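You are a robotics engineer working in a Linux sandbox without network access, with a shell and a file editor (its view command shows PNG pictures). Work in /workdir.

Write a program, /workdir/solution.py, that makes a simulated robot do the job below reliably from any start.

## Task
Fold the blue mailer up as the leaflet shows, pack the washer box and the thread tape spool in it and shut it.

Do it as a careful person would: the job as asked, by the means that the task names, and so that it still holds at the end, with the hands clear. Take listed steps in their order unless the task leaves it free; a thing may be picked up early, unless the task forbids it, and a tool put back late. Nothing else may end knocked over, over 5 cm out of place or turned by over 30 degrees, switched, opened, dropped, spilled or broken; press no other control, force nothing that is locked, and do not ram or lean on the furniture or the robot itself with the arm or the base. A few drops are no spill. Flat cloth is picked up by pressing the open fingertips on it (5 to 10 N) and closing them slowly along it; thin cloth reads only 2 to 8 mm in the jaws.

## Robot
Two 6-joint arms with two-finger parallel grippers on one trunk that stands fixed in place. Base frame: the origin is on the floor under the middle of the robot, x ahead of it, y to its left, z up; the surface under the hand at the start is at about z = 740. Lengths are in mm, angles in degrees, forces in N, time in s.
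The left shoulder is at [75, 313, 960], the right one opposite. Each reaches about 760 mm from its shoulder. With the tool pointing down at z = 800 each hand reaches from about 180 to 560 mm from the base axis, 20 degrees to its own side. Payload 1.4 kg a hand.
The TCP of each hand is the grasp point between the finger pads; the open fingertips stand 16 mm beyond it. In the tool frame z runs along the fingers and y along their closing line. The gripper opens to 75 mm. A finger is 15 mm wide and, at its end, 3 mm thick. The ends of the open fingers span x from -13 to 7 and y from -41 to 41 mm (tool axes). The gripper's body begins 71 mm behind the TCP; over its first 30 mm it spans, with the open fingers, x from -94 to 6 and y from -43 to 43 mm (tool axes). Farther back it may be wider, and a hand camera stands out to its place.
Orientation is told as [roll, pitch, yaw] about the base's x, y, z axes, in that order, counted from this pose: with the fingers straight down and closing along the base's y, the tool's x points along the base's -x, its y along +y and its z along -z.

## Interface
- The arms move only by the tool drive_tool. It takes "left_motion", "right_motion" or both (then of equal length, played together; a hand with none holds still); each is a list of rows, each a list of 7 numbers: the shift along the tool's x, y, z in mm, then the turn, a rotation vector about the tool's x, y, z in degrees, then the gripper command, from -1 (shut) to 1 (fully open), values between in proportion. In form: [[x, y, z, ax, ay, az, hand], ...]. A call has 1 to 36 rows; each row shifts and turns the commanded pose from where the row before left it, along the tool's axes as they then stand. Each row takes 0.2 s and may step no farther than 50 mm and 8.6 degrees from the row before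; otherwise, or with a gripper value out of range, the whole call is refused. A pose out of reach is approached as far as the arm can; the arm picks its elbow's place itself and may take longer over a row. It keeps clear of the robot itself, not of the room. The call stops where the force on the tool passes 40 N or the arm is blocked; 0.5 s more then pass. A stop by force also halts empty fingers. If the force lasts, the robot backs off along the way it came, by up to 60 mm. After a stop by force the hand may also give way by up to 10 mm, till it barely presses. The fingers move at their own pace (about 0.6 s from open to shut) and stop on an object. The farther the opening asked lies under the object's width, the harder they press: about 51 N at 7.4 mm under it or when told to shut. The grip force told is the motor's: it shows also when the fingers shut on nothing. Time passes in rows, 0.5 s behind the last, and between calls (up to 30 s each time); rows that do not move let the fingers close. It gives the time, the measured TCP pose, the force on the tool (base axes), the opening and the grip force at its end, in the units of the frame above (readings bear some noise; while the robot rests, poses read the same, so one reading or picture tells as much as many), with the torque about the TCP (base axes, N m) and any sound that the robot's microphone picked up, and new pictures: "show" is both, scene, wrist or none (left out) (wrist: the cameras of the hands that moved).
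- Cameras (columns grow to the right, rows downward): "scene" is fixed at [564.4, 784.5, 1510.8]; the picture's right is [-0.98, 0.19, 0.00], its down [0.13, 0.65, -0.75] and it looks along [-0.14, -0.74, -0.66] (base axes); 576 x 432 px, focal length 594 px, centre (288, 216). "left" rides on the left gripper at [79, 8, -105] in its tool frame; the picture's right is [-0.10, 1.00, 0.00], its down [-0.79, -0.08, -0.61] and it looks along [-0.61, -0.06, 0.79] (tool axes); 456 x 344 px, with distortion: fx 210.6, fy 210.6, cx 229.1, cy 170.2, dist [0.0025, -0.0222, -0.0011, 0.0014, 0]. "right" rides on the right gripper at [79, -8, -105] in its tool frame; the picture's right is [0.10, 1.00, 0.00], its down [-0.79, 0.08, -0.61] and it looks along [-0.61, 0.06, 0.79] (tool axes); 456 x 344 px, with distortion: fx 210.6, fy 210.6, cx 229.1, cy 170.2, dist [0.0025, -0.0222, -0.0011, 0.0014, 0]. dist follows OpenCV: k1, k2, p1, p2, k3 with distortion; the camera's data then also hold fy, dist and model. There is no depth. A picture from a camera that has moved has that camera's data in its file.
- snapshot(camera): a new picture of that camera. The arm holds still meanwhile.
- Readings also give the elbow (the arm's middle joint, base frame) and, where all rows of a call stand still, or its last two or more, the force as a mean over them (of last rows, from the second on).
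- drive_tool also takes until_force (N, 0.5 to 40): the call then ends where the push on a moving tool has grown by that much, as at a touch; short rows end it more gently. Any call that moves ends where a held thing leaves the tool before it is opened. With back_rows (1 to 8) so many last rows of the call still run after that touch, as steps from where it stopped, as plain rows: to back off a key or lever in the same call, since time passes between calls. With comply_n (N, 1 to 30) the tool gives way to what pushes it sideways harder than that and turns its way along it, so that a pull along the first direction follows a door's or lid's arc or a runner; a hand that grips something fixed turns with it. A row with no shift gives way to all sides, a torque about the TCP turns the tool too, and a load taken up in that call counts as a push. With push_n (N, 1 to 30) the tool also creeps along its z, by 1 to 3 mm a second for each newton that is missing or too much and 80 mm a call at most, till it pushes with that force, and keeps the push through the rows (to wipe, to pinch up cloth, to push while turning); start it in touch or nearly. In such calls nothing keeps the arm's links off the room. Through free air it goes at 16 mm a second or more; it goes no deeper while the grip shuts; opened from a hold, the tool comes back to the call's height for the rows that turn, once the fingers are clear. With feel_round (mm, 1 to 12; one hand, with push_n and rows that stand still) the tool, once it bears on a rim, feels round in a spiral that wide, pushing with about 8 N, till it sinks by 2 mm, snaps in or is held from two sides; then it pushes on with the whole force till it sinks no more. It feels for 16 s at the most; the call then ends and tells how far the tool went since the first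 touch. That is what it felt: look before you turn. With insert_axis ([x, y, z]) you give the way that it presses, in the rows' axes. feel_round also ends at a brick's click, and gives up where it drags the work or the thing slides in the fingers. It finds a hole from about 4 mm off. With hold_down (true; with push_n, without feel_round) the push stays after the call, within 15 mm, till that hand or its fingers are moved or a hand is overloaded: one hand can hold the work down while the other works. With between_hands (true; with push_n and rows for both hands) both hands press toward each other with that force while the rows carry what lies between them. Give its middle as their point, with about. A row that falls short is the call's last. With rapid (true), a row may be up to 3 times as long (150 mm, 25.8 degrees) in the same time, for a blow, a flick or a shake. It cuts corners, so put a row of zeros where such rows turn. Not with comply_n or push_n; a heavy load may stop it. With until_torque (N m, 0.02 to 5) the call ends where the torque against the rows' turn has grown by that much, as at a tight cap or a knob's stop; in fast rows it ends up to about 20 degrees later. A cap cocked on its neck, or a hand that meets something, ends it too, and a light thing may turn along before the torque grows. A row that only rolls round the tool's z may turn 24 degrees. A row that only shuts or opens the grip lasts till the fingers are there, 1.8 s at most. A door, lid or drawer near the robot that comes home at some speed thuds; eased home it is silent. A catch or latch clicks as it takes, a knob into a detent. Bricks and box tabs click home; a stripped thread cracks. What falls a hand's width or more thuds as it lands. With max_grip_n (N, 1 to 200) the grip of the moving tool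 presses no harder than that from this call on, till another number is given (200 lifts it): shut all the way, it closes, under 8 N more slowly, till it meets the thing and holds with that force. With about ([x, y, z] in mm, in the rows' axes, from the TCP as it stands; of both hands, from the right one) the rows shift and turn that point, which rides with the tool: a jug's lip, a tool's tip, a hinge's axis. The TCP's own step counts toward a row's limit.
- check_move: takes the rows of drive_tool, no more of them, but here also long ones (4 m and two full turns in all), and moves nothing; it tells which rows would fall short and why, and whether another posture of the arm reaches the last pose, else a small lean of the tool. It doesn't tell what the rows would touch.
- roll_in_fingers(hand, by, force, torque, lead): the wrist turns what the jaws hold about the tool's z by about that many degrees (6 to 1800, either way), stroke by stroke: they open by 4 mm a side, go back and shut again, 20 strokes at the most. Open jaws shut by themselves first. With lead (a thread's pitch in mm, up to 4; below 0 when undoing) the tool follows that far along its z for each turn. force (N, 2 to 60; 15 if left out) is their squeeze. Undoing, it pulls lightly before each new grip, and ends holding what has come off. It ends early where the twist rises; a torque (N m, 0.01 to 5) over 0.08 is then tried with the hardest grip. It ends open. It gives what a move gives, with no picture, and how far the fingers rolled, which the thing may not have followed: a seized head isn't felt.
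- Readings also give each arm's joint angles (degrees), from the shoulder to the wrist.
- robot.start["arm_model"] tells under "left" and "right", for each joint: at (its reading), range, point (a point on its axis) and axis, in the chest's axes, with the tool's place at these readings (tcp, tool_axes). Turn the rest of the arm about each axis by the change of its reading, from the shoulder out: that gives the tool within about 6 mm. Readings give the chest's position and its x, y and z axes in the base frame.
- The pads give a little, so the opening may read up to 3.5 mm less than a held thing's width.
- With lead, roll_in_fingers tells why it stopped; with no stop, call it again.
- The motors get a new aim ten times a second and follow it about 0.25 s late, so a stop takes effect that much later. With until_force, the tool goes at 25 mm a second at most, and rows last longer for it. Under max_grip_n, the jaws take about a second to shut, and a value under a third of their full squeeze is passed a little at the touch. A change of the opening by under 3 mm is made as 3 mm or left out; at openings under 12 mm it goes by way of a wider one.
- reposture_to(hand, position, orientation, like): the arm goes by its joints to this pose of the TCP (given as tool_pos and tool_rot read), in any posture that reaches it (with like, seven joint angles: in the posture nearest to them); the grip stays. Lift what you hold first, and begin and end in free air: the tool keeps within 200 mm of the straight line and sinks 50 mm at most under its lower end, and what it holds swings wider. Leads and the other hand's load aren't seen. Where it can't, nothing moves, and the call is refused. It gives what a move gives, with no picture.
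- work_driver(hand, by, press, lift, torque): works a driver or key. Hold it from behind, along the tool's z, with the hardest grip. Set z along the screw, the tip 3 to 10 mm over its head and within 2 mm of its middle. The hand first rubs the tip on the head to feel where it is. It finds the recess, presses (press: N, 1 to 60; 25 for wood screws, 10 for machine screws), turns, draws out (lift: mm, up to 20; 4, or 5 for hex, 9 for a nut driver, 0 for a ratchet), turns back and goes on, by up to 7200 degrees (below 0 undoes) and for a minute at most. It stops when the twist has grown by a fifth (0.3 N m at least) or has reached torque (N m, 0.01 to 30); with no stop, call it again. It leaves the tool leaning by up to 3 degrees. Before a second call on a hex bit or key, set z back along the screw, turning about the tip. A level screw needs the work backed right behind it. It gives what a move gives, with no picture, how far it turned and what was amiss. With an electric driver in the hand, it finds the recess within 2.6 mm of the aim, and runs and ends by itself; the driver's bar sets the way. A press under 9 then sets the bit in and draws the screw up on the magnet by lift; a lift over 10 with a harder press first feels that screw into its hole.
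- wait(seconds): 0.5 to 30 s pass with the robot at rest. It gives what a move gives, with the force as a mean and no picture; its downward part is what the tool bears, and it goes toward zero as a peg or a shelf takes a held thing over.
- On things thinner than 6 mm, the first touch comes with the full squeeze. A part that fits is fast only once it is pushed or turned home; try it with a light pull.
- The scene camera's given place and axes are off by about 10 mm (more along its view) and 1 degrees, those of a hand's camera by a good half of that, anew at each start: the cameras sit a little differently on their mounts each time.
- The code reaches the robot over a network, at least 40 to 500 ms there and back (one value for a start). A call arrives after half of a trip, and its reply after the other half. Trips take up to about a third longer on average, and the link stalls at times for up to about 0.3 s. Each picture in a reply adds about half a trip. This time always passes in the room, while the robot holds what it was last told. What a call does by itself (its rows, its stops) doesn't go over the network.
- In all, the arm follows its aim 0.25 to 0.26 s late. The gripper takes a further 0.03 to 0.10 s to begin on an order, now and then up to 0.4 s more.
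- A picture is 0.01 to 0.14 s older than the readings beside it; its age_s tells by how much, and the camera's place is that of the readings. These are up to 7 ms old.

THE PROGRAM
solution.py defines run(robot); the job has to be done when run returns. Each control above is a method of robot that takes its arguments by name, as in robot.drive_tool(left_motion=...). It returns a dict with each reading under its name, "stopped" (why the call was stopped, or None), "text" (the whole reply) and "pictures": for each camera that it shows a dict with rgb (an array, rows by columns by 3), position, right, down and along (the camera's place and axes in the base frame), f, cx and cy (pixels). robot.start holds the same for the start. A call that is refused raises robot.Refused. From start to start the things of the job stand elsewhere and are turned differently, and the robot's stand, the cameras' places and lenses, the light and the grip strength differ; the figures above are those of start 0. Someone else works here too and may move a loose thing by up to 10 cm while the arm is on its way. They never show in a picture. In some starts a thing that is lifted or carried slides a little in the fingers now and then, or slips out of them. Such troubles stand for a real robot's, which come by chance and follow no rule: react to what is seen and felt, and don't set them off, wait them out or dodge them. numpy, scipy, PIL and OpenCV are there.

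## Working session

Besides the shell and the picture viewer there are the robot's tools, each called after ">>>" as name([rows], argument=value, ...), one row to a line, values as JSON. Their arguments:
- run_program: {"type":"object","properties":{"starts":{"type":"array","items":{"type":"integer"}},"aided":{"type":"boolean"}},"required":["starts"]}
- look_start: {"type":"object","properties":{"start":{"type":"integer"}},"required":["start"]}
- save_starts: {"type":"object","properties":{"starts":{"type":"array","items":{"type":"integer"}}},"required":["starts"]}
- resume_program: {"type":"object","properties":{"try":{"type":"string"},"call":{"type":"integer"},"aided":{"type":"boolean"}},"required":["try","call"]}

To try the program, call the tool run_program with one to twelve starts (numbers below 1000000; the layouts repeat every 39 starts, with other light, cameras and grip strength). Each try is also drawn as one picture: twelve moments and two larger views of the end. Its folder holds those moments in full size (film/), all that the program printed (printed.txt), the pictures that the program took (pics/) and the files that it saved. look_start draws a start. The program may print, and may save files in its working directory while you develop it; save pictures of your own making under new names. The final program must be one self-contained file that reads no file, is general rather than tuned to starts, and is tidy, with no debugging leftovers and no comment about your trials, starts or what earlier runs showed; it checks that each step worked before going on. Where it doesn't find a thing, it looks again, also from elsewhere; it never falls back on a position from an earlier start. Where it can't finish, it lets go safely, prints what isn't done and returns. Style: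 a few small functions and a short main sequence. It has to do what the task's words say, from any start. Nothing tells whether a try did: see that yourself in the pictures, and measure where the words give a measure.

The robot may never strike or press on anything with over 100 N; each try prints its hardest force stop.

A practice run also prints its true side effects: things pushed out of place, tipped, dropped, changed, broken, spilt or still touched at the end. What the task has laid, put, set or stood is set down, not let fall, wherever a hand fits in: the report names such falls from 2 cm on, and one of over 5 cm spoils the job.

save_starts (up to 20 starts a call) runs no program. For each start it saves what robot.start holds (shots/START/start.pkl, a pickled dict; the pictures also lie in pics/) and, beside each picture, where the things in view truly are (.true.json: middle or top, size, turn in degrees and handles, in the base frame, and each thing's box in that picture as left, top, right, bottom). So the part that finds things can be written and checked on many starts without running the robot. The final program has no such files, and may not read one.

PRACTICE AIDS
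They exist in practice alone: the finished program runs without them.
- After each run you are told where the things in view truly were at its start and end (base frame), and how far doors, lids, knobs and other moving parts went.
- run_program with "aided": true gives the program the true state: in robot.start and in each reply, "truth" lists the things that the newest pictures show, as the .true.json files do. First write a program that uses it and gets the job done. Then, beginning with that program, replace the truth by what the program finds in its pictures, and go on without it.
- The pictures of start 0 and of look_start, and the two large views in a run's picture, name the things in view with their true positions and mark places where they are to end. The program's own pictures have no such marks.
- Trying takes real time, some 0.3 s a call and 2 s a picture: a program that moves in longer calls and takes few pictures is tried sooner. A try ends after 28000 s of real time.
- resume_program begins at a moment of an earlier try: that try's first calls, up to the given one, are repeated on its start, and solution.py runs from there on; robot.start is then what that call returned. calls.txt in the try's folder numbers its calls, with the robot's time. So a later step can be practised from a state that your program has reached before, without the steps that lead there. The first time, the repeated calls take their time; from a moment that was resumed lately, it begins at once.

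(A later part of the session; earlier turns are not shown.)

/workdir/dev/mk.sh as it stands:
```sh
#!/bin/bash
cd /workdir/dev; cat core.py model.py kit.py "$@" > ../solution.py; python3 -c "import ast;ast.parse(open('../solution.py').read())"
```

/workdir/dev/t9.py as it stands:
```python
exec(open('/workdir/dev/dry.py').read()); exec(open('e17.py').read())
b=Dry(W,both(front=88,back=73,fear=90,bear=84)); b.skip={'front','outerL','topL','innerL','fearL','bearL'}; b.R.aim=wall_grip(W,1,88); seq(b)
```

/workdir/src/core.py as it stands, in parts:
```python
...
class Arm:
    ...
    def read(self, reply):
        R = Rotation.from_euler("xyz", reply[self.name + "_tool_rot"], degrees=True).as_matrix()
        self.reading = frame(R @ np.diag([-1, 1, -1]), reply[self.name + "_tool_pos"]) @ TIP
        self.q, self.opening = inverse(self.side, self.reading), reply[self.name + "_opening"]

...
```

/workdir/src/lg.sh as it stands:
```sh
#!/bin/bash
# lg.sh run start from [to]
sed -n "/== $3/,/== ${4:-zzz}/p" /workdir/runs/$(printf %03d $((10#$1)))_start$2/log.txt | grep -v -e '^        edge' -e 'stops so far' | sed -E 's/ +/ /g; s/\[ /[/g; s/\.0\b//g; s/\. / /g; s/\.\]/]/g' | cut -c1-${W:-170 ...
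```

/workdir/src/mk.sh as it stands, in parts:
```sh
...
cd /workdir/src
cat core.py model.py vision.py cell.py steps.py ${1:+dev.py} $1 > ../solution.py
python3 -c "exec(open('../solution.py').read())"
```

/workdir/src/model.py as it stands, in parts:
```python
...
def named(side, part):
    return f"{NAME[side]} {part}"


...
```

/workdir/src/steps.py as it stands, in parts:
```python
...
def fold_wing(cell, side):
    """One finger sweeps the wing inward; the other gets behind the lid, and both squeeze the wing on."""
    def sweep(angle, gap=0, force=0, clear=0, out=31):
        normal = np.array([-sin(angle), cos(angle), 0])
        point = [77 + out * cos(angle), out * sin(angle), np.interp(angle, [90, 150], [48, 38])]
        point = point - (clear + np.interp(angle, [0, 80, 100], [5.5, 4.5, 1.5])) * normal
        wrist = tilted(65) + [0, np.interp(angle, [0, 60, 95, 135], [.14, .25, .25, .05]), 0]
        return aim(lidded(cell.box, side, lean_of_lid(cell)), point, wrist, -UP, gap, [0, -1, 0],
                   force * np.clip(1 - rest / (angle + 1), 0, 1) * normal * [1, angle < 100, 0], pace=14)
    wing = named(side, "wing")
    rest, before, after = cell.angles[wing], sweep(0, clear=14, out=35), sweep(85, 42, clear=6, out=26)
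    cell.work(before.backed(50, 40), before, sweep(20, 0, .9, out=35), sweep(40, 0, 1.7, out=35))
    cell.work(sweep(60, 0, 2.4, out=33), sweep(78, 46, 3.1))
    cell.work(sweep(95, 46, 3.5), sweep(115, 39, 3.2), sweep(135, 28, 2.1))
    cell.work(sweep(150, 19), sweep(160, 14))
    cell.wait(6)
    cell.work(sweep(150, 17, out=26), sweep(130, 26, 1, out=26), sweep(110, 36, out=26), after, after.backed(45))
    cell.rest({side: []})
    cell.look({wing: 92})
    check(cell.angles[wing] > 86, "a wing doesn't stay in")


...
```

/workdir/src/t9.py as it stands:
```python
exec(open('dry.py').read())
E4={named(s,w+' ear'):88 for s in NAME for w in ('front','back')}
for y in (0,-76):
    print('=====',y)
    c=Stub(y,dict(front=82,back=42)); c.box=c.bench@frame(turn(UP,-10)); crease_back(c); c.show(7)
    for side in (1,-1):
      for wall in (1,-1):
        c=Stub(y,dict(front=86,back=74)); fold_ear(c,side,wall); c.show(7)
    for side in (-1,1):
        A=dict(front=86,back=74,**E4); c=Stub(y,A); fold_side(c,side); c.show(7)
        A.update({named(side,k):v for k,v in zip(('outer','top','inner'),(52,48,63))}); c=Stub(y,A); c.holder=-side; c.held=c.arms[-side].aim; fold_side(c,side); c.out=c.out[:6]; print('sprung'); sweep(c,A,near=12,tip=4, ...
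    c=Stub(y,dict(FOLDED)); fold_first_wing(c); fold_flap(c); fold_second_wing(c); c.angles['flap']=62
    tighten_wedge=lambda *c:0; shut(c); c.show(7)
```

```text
truly, parts that move: blue mailer right outer wall turns from 90 (shut) to 0 (open) degrees: -0 at the start, -0 to 90.5 on the way, 89.5 at the end; blue mailer right wall top turns from 90 (shut) to 0 (open) degrees: 0 at the start, -0.1 to 99.1 on the way, 93.1 at the end; blue mailer right back ear turns from 90 (shut) to 0 (open) degrees: 0 at the start, -3.5 to 151.8 on the way, 89.5 at the end; blue mailer right inner wall turns from 90 (shut) to 0 (open) degrees: 0 at the start, 0 to 101.3 on the way, 86.2 at the end; blue mailer right front ear turns from 90 (shut) to 0 (open) degrees: -0 at the start, -4.4 to 159.9 on the way, 89.5 at the end; blue mailer back wall turns from 90 (shut) to 0 (open) degrees: -0 at the start, -0.1 to 137.1 on the way, 90 at the end; blue mailer front wall turns from 90 (shut) to 0 (open) degrees: 0 at the start, 0 to 138 on the way, 89.4 at the end; blue mailer right lid wing turns from 90 (shut) to 0 (open) degrees: 0 at the start, -1.3 to 0.2 on the way, -0.7 at the end
TROUBLE fold_first_wing cannot access free variable 'rest' where it is not associated with a value in enclosing scope
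TROUBLE fold_first_wing cannot access free variable 'rest' where it is not associated with a value in enclosing scope
TROUBLE fold_first_wing cannot access free variable 'rest' where it is not associated with a value in enclosing scope
TROUBLE fold_first_wing cannot access free variable 'rest' where it is not associated with a value in enclosing scope
FAILED wingR cannot access free variable 'rest' where it is not associated with a value in enclosing scope

start 244: the program ran to its end; ended at 562 s after 173 calls; force stops 0; side effects: none; picture: runs/079_start244/film.png
truly, at the start (base frame, mm): blue mailer middle [355.0, -5.0, 741.0], turned -106.0 degrees; washer box middle [520.0, 244.0, 749.0], turned 136.0 degrees; blue mailer inside top [359.0, -6.0, 743.0], turned -106.0 degrees; thread tape spool middle [595.0, 122.0, 748.0], turned 8.0 degrees; blue mailer right front ear middle [246.0, -86.0, 741.0], turned to -0.0 degrees (shut 90.0, open 0.0); blue mailer right outer wall middle [322.0, -118.0, 741.0], turned to -0.0 degrees (shut 90.0, open 0.0); blue mailer front wall middle [276.0, 19.0, 741.0], turned to 0.0 degrees (shut 90.0, open 0.0); blue mailer right wall top middle [313.0, -149.0, 741.0], turned to 0.0 degrees (shut 90.0, open 0.0); blue mailer right inner wall middle [304.0, -179.0, 741.0], turned to 0.0 degrees (shut 90.0, open 0.0); blue mailer right back ear middle [403.0, -132.0, 741.0], turned to 0.0 degrees (shut 90.0, open 0.0); blue mailer back wall middle [435.0, -28.0, 741.0], turned to -0.0 degrees (shut 90.0, open 0.0); blue mailer left front ear middle [307.0, 122.0, 741.0], turned to -0.0 degrees (shut 90.0, open 0.0); blue mailer left outer wall middle [388.0, 108.0, 741.0], turned to -0.0 degrees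 (shut 90.0, open 0.0); blue mailer right lid wing middle [485.0, -146.0, 741.0], turned to 0.0 degrees (shut 90.0, open 0.0); blue mailer left wall top middle [397.0, 139.0, 741.0], turned to 0.0 degrees (shut 90.0, open 0.0); blue mailer left back ear middle [464.0, 76.0, 741.0], turned to 0.0 degrees (shut 90.0, open 0.0)
truly, at the end (base frame, mm): blue mailer middle [404.0, 21.0, 741.0], turned -89.0 degrees; washer box middle [404.0, 57.0, 752.0], turned 180.0 degrees; blue mailer inside top [408.0, 21.0, 743.0], turned -89.0 degrees; thread tape spool middle [406.0, -3.0, 751.0], turned 39.0 degrees; blue mailer right lid wing middle [460.0, -76.0, 853.0], turned to -0.7 degrees (shut 90.0, open 0.0); blue mailer right wall top middle [405.0, -64.0, 799.0], turned to 93.0 degrees (shut 90.0, open 0.0); blue mailer left lid wing middle [458.0, 120.0, 853.0], turned to 0.8 degrees (shut 90.0, open 0.0); blue mailer left wall top middle [403.0, 107.0, 799.0], turned to 92.6 degrees (shut 90.0, open 0.0); blue mailer right outer wall middle [405.0, -67.0, 771.0], turned to 89.5 degrees (shut 90.0, open 0.0); blue mailer right inner wall middle [405.0, -60.0, 771.0], turned to 86.3 degrees (shut 90.0, open 0.0); blue mailer left outer wall middle [403.0, 110.0, 771.0], turned to 89.5 degrees (shut 90.0, open 0.0); blue mailer left inner wall middle [403.0, 103.0, 771.0], turned to 86.7 degrees (shut 90.0, open 0.0); blue mailer tuck flap middle [461.0, 22.0, 930.0], turned to -1.0 degrees (shut 90.0, open 0.0); blue mailer lid middle [459.0, 22.0, 852.0], turned to -1.0 degrees (shut 90.0, open 0.0); blue mailer front wall middle [350.0, 21.0, 770.0], turned to 90.6 degrees (shut 90.0, open 0.0); blue mailer back wall middle [458.0, 22.0, 771.0], turned to 89.8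 degrees (shut 90.0, open 0.0)
truly, parts that move: blue mailer right front ear turns from 90 (shut) to 0 (open) degrees: -0 at the start, -4.3 to 160.5 on the way, 89.5 at the end; blue mailer right outer wall turns from 90 (shut) to 0 (open) degrees: -0 at the start, -0 to 90.4 on the way, 89.5 at the end; blue mailer front wall turns from 90 (shut) to 0 (open) degrees: 0 at the start, 0 to 137.9 on the way, 90.6 at the end; blue mailer right wall top turns from 90 (shut) to 0 (open) degrees: 0 at the start, -0.1 to 99.1 on the way, 93 at the end; blue mailer right inner wall turns from 90 (shut) to 0 (open) degrees: 0 at the start, 0 to 106.4 on the way, 86.3 at the end; blue mailer right back ear turns from 90 (shut) to 0 (open) degrees: 0 at the start, -3.7 to 151.9 on the way, 89.5 at the end; blue mailer back wall turns from 90 (shut) to 0 (open) degrees: -0 at the start, -0 to 137.6 on the way, 89.8 at the end; blue mailer left front ear turns from 90 (shut) to 0 (open) degrees: -0 at the start, -4.3 to 149.5 on the way, 89.5 at the end
TROUBLE fold_first_wing cannot access free variable 'rest' where it is not associated with a value in enclosing scope
TROUBLE fold_first_wing cannot access free variable 'rest' where it is not associated with a value in enclosing scope
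TROUBLE fold_first_wing cannot access free variable 'rest' where it is not associated with a value in enclosing scope
TROUBLE fold_first_wing cannot access free variable 'rest' where it is not associated with a value in enclosing scope
FAILED wingR cannot access free variable 'rest' where it is not associated with a value in enclosing scope

start 245: the program ran to its end; ended at 248 s after 99 calls; force stops 0; side effects: none; picture: runs/079_start245/film.png
truly, at the start (base frame, mm): blue mailer middle [315.0, -202.0, 741.0], turned -135.0 degrees; washer box middle [522.0, 64.0, 749.0], turned 63.0 degrees; blue mailer inside top [318.0, -205.0, 743.0], turned -135.0 degrees; thread tape spool middle [559.0, -28.0, 748.0], turned 45.0 degrees; blue mailer back wall middle [374.0, -261.0, 741.0], turned to -0.0 degrees (shut 90.0, open 0.0); blue mailer right outer wall middle [232.0, -285.0, 741.0], turned to -0.0 degrees (shut 90.0, open 0.0); blue mailer right back ear middle [296.0, -336.0, 741.0], turned to 0.0 degrees (shut 90.0, open 0.0); blue mailer front wall middle [257.0, -143.0, 741.0], turned to 0.0 degrees (shut 90.0, open 0.0); blue mailer right wall top middle [209.0, -308.0, 741.0], turned to 0.0 degrees (shut 90.0, open 0.0); blue mailer right front ear middle [180.0, -221.0, 741.0], turned to -0.0 degrees (shut 90.0, open 0.0); blue mailer lid middle [431.0, -318.0, 741.0], turned to -0.0 degrees (shut 90.0, open 0.0); blue mailer right inner wall middle [187.0, -330.0, 741.0], turned to 0.0 degrees (shut 90.0, open 0.0); blue mailer right lid wing middle [362.0, -388.0, 741.0], turned to 0.0 degrees (shut 90.0, open 0.0); blue mailer left back ear middle [449.0, -183.0, 741.0], turned to 0.0 degrees (shut 90.0, open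 0.0); blue mailer left outer wall middle [398.0, -119.0, 741.0], turned to -0.0 degrees (shut 90.0, open 0.0); blue mailer left front ear middle [334.0, -67.0, 741.0], turned to -0.0 degrees (shut 90.0, open 0.0)
truly, at the end (base frame, mm): blue mailer middle [315.0, -202.0, 741.0], turned -135.0 degrees; washer box middle [587.0, 70.0, 749.0], turned 64.0 degrees; blue mailer inside top [318.0, -205.0, 743.0], turned -135.0 degrees; thread tape spool middle [658.0, 82.0, 748.0], turned 47.0 degrees; blue mailer back wall middle [374.0, -261.0, 741.0], turned to -0.0 degrees (shut 90.0, open 0.0); blue mailer front wall middle [257.0, -143.0, 741.0], turned to 0.0 degrees (shut 90.0, open 0.0); blue mailer left outer wall middle [398.0, -119.0, 741.0], turned to -0.0 degrees (shut 90.0, open 0.0); blue mailer left back ear middle [449.0, -183.0, 741.0], turned to 0.0 degrees (shut 90.0, open 0.0); blue mailer right outer wall middle [232.0, -285.0, 741.0], turned to -0.0 degrees (shut 90.0, open 0.0); blue mailer right back ear middle [296.0, -336.0, 741.0], turned to 0.0 degrees (shut 90.0, open 0.0); blue mailer lid middle [431.0, -318.0, 741.0], turned to -0.0 degrees (shut 90.0, open 0.0); blue mailer left wall top middle [421.0, -96.0, 741.0], turned to 0.0 degrees (shut 90.0, open 0.0); blue mailer left front ear middle [334.0, -67.0, 741.0], turned to -0.0 degrees (shut 90.0, open 0.0); blue mailer right front ear middle [180.0, -221.0, 741.0], turned to -0.0 degrees (shut 90.0, open 0.0); blue mailer right wall top middle [209.0, -308.0, 741.0], turned to 0.0 degrees (shut 90.0, open 0.0); blue mailer left lid wing middle [501.0, -249.0, 741.0], turned to 0.0 degrees (shut 90.0, open 0.0)
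truly, parts that move: blue mailer back wall turns from 90 (shut) to 0 (open) degrees: -0 at the start, -0 to -0 on the way, -0 at the end; blue mailer right outer wall turns from 90 (shut) to 0 (open) degrees: -0 at the start, -0 to -0 on the way, -0 at the end; blue mailer right back ear turns from 90 (shut) to 0 (open) degrees: 0 at the start, 0 to 0 on the way, 0 at the end; blue mailer front wall turns from 90 (shut) to 0 (open) degrees: 0 at the start, 0 to 0 on the way, 0 at the end; blue mailer right wall top turns from 90 (shut) to 0 (open) degrees: 0 at the start, 0 to 0 on the way, 0 at the end; blue mailer right front ear turns from 90 (shut) to 0 (open) degrees: -0 at the start, -0 to -0 on the way, -0 at the end; blue mailer lid turns from 90 (shut) to 0 (open) degrees: -0 at the start, -0 to -0 on the way, -0 at the end; blue mailer right inner wall turns from 90 (shut) to 0 (open) degrees: 0 at the start, 0 to 0 on the way, 0 at the end
TROUBLE clear_way the washer box wasn't caught
TROUBLE clear_way the washer box wasn't caught
TROUBLE clear_way the hand can't get round the washer box
TROUBLE clear_way the washer box wasn't caught
FAILED clearW the washer box wasn't caught
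```

```bash
cd /workdir/src && python3 - <<'E'
s = open('steps.py').read()
a = '''    wing = named(side, "wing")
    rest, before, after = cell.angles[wing], sweep(0, clear=14, out=35), sweep(85, 42, clear=6, out=26)
'''
b = '''    wing = named(side, "wing")
    rest = cell.angles[wing]
    before, after = sweep(0, clear=14, out=35), sweep(85, 42, clear=6, out=26)
'''
assert a in s; open('steps.py', 'w').write(s.replace(a, b))
E
python3 t9.py | tail -12; W=150 ./lg.sh 79 245 survey | grep -v "  true" | cut -c1-150 | head -90
```

```text
   work:102 l [-62.  50. 113.] [ 18.  53.  96.   3.  23. 118.] 0
   work:102 l [-62.  50. 113.] [ 18.  53.  96.   3.  23. 118.] 0
   work:102 l [-62.  50. 113.] [ 18.  53.  96.   3.  23. 118.] 0
   let_go:280 l [-62.  50. 113.] [ 18.  53.  96.   3.  23. 118.] 0
   let_go:280 l [-62.  50. 113.] [ 18.  53.  96.   3.  23. 118.] 0
sprung
   begin_roll:438 r [151. -32.  81.] [-19.  24. 160. -50.  31.  35.] lee -6 
   begin_roll:438 r [99.  0. 60.]  tip:Rt=1 fing:Rt=5
   begin_roll:438 r [83.  0. 61.]  tip:Rt=0 tip:Ri=0 fing:Rt=0 fing:Ri=0
   begin_roll:438 r [67.  0. 58.]  tip:Ri=0 fing:Rt=1 fing:Ri=0 tip:Rfe=2
   begin_roll:438 r [67.  0. 52.]  tip:Ri=0 tip:Rfe=2 fing:Ri=0
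   tuck_flap:780 r [ -0. -31.  69.] [ 56.  23. 138. -19. 124. -44.] 7
== survey (call 0)
 #1 survey:837 t3 r p[349 -339 968] e[-1.5 1.1 -2 ] o75 | l p[349 340 970] e[-0.6 0.1 -0.3] o75
 #4 survey:837 t5 r p[378 -140 970] e[-1.7 -0.4 0.2] o75 | l p[380 140 970] e[0.1 -0.2 -0.2] o75
 #7 survey:837 t8 r p[449 -260 959] e[-1.2 0.2 -1.1] o75 | l p[448 259 959] e[-1.9 -0.7 -1.2] o75
 LOOK 9 survey:846 cpu 1.9 est [314.6 -201.1 -134.5] 
 true [315, -202, 741] -135 t0 
== clearS (call 7)
 #10 reach_round:1354 t16 l p[-292 -14 81] e[-1.3 -0.2 0.4] o75
 #12 reach_round:1356 t18 l p[-291 55 13] e[-1.1 -3.9 6.8] o75
 #14 pick:1368 t22 l p[-291 57 25] e[-1.1 -2.7 -7.1] o50.8
 #15 put:1380 t24 l p[-443 53 34] e[0.4 0.8 1.6] o50.8
 #16 put:1382 t25 l p[-446 60 31] e[-2.3 8 25.2] o50.8
 #17 put:1385 t27 l p[-430 24 94] e[0.9 -0.3 -5 ] o58.9
== clearW (call 17)
 #18 reach_round:1354 t31 l p[-357 -62 93] e[0.8 -3 -5.1] o73.8
 #20 reach_round:1354 t38 l p[-336 -11 85] e[10.1 -34.2 -14.2] o73.8
 #22 reach_round:1354 t44 l p[-390 -44 81] e[25.3 -50.6 -18.4] o73.8
 #24 reach_round:1354 t51 l p[-339 -22 77] e[11.7 -46 -21.6] o73.8
 #26 reach_round:1354 t58 l p[-388 -49 76] e[27.1 -56 -23.2] o73.8
 #27 reach_round:1356 t63 l p[-376 -30 26] e[10.2 -46.9 21.9] o73.6
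 #29 pick:1368 t70 l p[-368 -34 22] e[18.5 -51.6 -7.7] o0
TROUBLE clear_way the washer box wasn't caught
 #30 get_clear:1637 t73 r p[-39 123 325] e[0.1 -0.4 -1.3] o75
 #31 get_clear:1638 t74 r p[-21 22 151] e[0.8 -0.7 1.3] o75
 #32 get_clear:1637 t79 l p[-390 -21 116] e[14 -32.5 -21.4] o23.5
 #33 get_clear:1638 t83 l p[-298 -240 149] e[0.8 -1 -1.4] o74.5
 LOOK 35 attempt:1646 cpu 1.6 est [314.6 -199.5 -134.5] 
 true [315, -202, 741] -135 t0 
 #36 reach_round:1354 t89 l p[-401 -26 78] e[13.1 -35.1 -21.2] o74.5
 #38 reach_round:1354 t92 l p[-349 -21 85] e[22.4 -65.4 -14.1] o74.5
 #41 reach_round:1356 t102 l p[-355 -26 16] e[17.4 -38.1 12 ] o74.3
 #43 pick:1368 t109 l p[-360 -22 31] e[12.4 -34.1 1.1] o0
TROUBLE clear_way the washer box wasn't caught
 #44 get_clear:1637 t114 l p[-349 -11 113] e[5.7 -28.1 -23.5] o23.9
 #45 get_clear:1638 t117 l p[-298 -237 151] e[-0.2 0.4 0.7] o75
 LOOK 47 attempt:1646 cpu 1.5 est [314.1 -199.2 -134.5] Lfe=3
 true [315, -202, 741] -135 t0 
 #48 reach_round:1354 t122 l p[-332 -25 91] e[11 -45.7 -8 ] o75
 #50 reach_round:1354 t129 l p[-407 -27 89] e[17.8 -33.9 -9.7] o75
 #52 reach_round:1354 t136 l p[-336 -12 87] e[7.6 -33.3 -11.6] o75
 #54 reach_round:1354 t142 l p[-396 -22 86] e[10.5 -18.8 -13.1] o75
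 #56 reach_round:1354 t149 l p[-328 -20 97] e[12 -46.3 -2.3] o75
 #57 reach_round:1356 t154 l p[-353 -10 31] e[16.6 -29.1 27.5] o74.8
 #59 reach_round:1360 t156 l p[-334 -5 88] e[6 -31.8 -11.1] o75
 #61 reach_round:1354 t162 l p[-395 -36 84] e[17.7 -36.1 -15.3] o75
 #62 reach_round:1356 t167 l p[-374 -30 26] e[9.8 -40.5 22.4] o74.8
 #64 reach_round:1360 t169 l p[-402 -24 87] e[11.1 -23.5 -11.7] o75
 #66 reach_round:1354 t176 l p[-337 -7 87] e[7 -30.4 -12.3] o75
 #67 reach_round:1356 t180 l p[-356 -18 26] e[17.4 -32.6 22.2] o74.8
 #69 reach_round:1360 t182 l p[-335 -13 89] e[8.8 -36.5 -9.7] o75
 #71 reach_round:1354 t189 l p[-398 -26 79] e[13.5 -26.8 -19.9] o75
 #72 reach_round:1356 t194 l p[-375 -28 26] e[8.1 -40 22.6] o74.8
 #74 reach_round:1360 t196 l p[-398 -30 73] e[14 -30.7 -26.2] o75
 #76 reach_round:1356 t199 l p[-382 6 17] e[-4.1 1.8 13.2] o75
 #78 reach_round:1360 t200 l p[-402 -18 97] e[0.7 3.8 -0.7] o75
 #80 reach_round:1354 t207 l p[-331 -7 78] e[10.3 -36.9 -20.6] o75
 #81 reach_round:1356 t212 l p[-351 -13 26] e[19.8 -35.3 21.9] o74.8
 #83 reach_round:1360 t214 l p[-330 -5 84] e[11.3 -35.1 -14.8] o75
TROUBLE clear_way the hand can't get round the washer box
 #85 get_clear:1637 t217 l p[-316 -1 170] e[7.3 -35.3 -35.8] o75
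 #86 get_clear:1638 t220 l p[-297 -234 150] e[0.4 2.6 -0.5] o75
 LOOK 88 attempt:1646 cpu 1.7 est [314.2 -199 -134.6] Lfe=4
 true [315, -202, 741] -135 t0 
 #89 reach_round:1354 t226 l p[-338 -37 85] e[19.5 -61.8 -14.4] o75
 #91 reach_round:1354 t228 l p[-340 -33 87] e[16.1 -54.5 -12 ] o75
 #93 reach_round:1356 t233 l p[-369 -21 26] e[16.3 -32.9 22.2] o74.8
 #95 pick:1368 t240 l p[-369 -29 27] e[16.7 -40.6 -2.4] o0
TROUBLE clear_way the washer box wasn't caught
 #96 get_clear:1637 t245 l p[-353 -34 117] e[15.3 -51.5 -19.7] o23.9
 #97 get_clear:1638 t248 l p[-297 -238 148] e[0.4 -1.1 -2.4] o74.8
FAILED clearW the washer box wasn't caught
 true [315, -202, 741] -135 t0 
end 247.6 cpu 16
```

View /workdir/runs/079_start245/film.png

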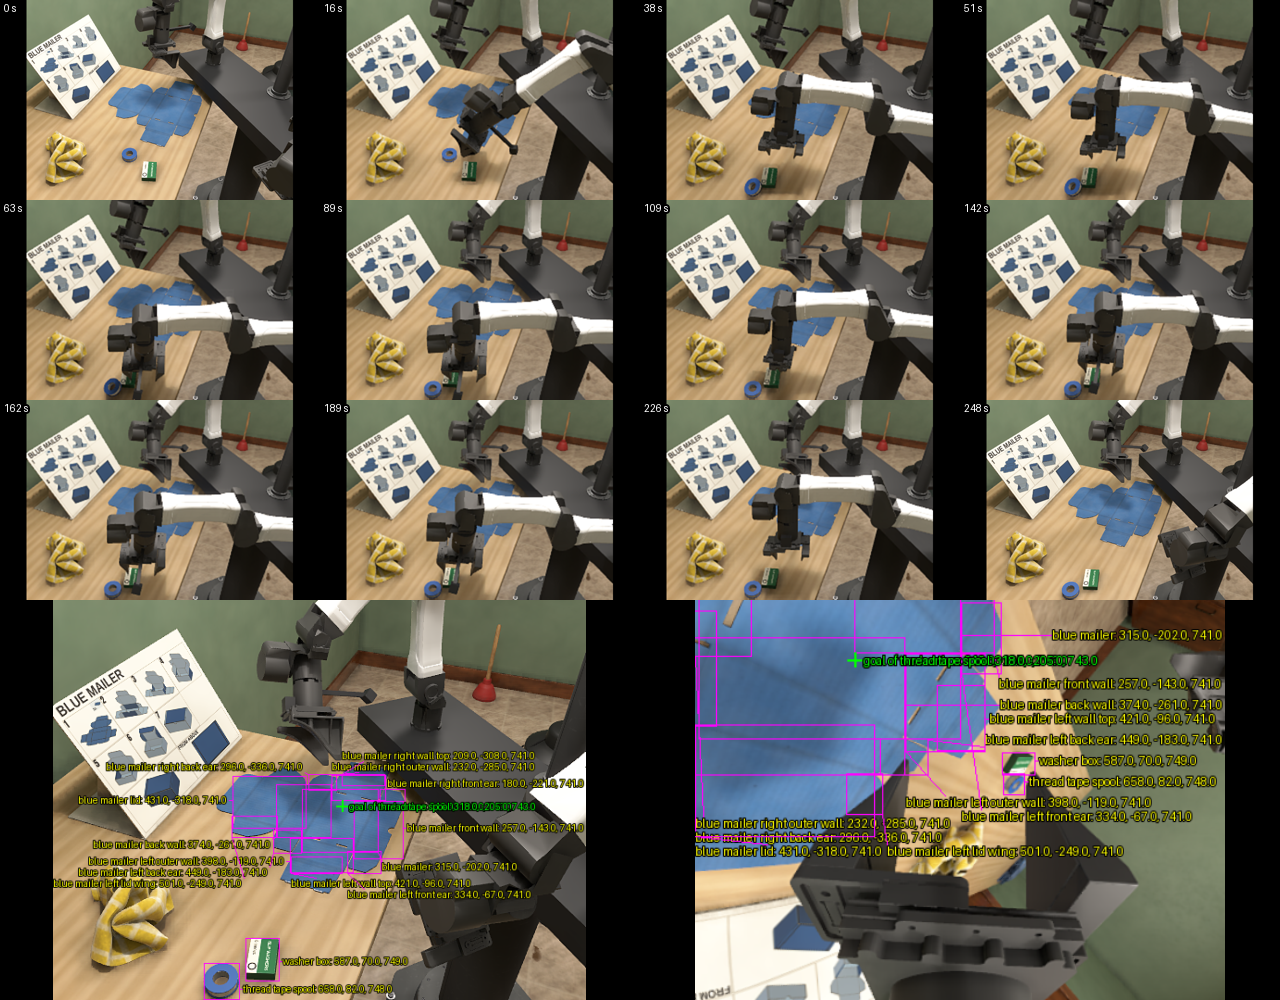

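```bash
cd /workdir/src; cat tv.py; ls ../runs/079_start245/ | tr '\n' ' '; ls ../runs/079_start245/pics | head -30 | tr '\n' ' '; grep -c . ../runs/079_start245/log.txt; grep "edge" ../runs/079_start245/log.txt | cut -c1-300
```

```text
# offline helpers
import pickle,glob,time,os,sys
for f in ('core','model','vision','cell','steps','dev'):
    if os.path.exists('/workdir/src/%s.py'%f): exec(open('/workdir/src/%s.py'%f).read())
np.set_printoptions(precision=1,suppress=True,linewidth=200)
def se3(v): return frame(Rotation.from_rotvec(v[3:]).as_matrix(),v[:3])
NOM={-1:inv(TIP)@se3([79.2,7.7,-104.2,-0.4964,-0.5475,1.6017]),1:inv(TIP)@se3([79.2,-7.8,-104.4,-0.5337,-0.4839,1.4153])}
def mkarms():
    A={}
    for h in NOM:
        a=Arm.__new__(Arm); a.side=h; a.name=NAME[h]; a.errors=np.zeros(15); a.mount=NOM[h]; a.cast=.31; A[h]=a
    return A
def loadold(f,A,cal=False):
    d=pickle.load(open(f,'rb'))
    for h,a in A.items():
        a.q=d['q'][a.name]; a.opening=d['op'][a.name]
        if cal: a.errors=np.r_[d['mis'][a.name],np.zeros(9)]; a.mount=inv(TIP)@d['mount'][a.name]
    s=-1 if d['cam']=='left' else 1
    A[s].told_mount=inv(forward(s,A[s].q)[0])@camera_frame(d['pic'])
    v=View(A[s],A[-s],d['pic']); v.d=d; return v
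def overlay(v,img,gam=.7):
    o=(255*(v.rgb[...,::-1]/255)**gam*(.7+.3*v.known[...,None])).astype(np.uint8); e=cv2.morphologyEx(np.uint8(img),cv2.MORPH_GRADIENT,np.ones((2,2)))>0; o[e]=(0,0,255); return o
def sheet(ims,cols,sc=1):
    ims=[cv2.resize(i if i.ndim==3 else np.dstack([i]*3),None,fx=sc,fy=sc,interpolation=cv2.INTER_AREA) for i in ims]
    while len(ims)%cols: ims.append(ims[0]*0)
    cv2.imwrite('/workdir/tmp/a.png',np.vstack([np.hstack(ims[i:i+cols]) for i in range(0,len(ims),cols)]))
def top_image(V): return np.dstack([mosaic(V,[v.rgb[...,c] for v in V])[0] for c in (2,1,0)]).astype(np.uint8)
calls.txt film film.png log.txt look035.pkl look047.pkl look088.pkl pics printed.txt sig_007_clearS.npy sig_017_clearW.npy solution.py st_007_clearS.pkl st_017_clearW.pkl v002.pkl v003.pkl v005.pkl v006.pkl v008.pkl v009.pkl v011.pkl v013.pkl v019.pkl v021.pkl v023.pkl v025.pkl v028.pkl v034.pkl v035.pkl v037.pkl v039.pkl v042.pkl v046.pkl v047.pkl v049.pkl v051.pkl v053.pkl v055.pkl v058.pkl v060.pkl v063.pkl v065.pkl v068.pkl v070.pkl v073.pkl v075.pkl v077.pkl v079.pkl v082.pkl v084.pkl v087.pkl v088.pkl v090.pkl v092.pkl v094.pkl v098.pkl v099.pkl 000_left.json 000_left.png 000_right.json 000_right.png 000_scene.json 000_scene.png 002_right.json 002_right.png 003_left.json 003_left.png 006_right.json 006_right.png 007_left.json 007_left.png 009_right.json 009_right.png 010_left.json 010_left.png 013_left.json 013_left.png 015_left.json 015_left.png 023_left.json 023_left.png 026_left.json 026_left.png 029_left.json 029_left.png 032_left.json 032_left.png 74
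        edge -44 216 goal None errors [-0.3  0.5  0.5  2.1 -0.4 -1.7  2.8  0.1  0.   0.  -1.5  0.1 -0.2 -0.2  0. ] [ 0.3 -0.6 -0.3 -0.4 -0.9 -0.3 -2.8 -0.1  0.2 -0.3 -0.7  0.1  0.4 -0.3 -0. ]
```

```bash
cd /workdir; cd src; wc -l *.py; cat mk.sh
```

```text
   131 cell.py
   259 core.py
   120 dev.py
    60 dry.py
     7 lk.py
    77 model.py
    31 rows.py
   861 steps.py
    12 t1.py
     7 t10.py
     3 t11.py
     8 t12.py
    25 t13.py
    15 t14.py
    17 t15.py
    11 t16.py
    15 t17.py
     9 t18.py
    17 t19.py
     8 t2.py
    10 t20.py
    16 t21.py
     5 t22.py
    12 t23.py
    24 t24.py
     6 t25.py
     9 t26.py
     9 t27.py
    10 t28.py
     7 t29.py
    47 t3.py
     7 t30.py
    15 t31.py
    22 t32.py
    10 t33.py
    11 t34.py
     7 t35.py
    43 t36.py
    13 t4.py
     9 t5.py
    14 t6.py
    13 t7.py
     8 t8.py
    13 t9.py
    27 tv.py
   353 vision.py
     4 x1.py
    18 x2.py
    19 x3.py
     8 x4.py
    18 x5.py
  2480 total
#!/bin/bash
# mk.sh [experiment.py]: builds solution.py (with the dev harness if an experiment is given)
cd /workdir/src
cat core.py model.py vision.py cell.py steps.py ${1:+dev.py} $1 > ../solution.py
python3 -c "exec(open('../solution.py').read())"
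```

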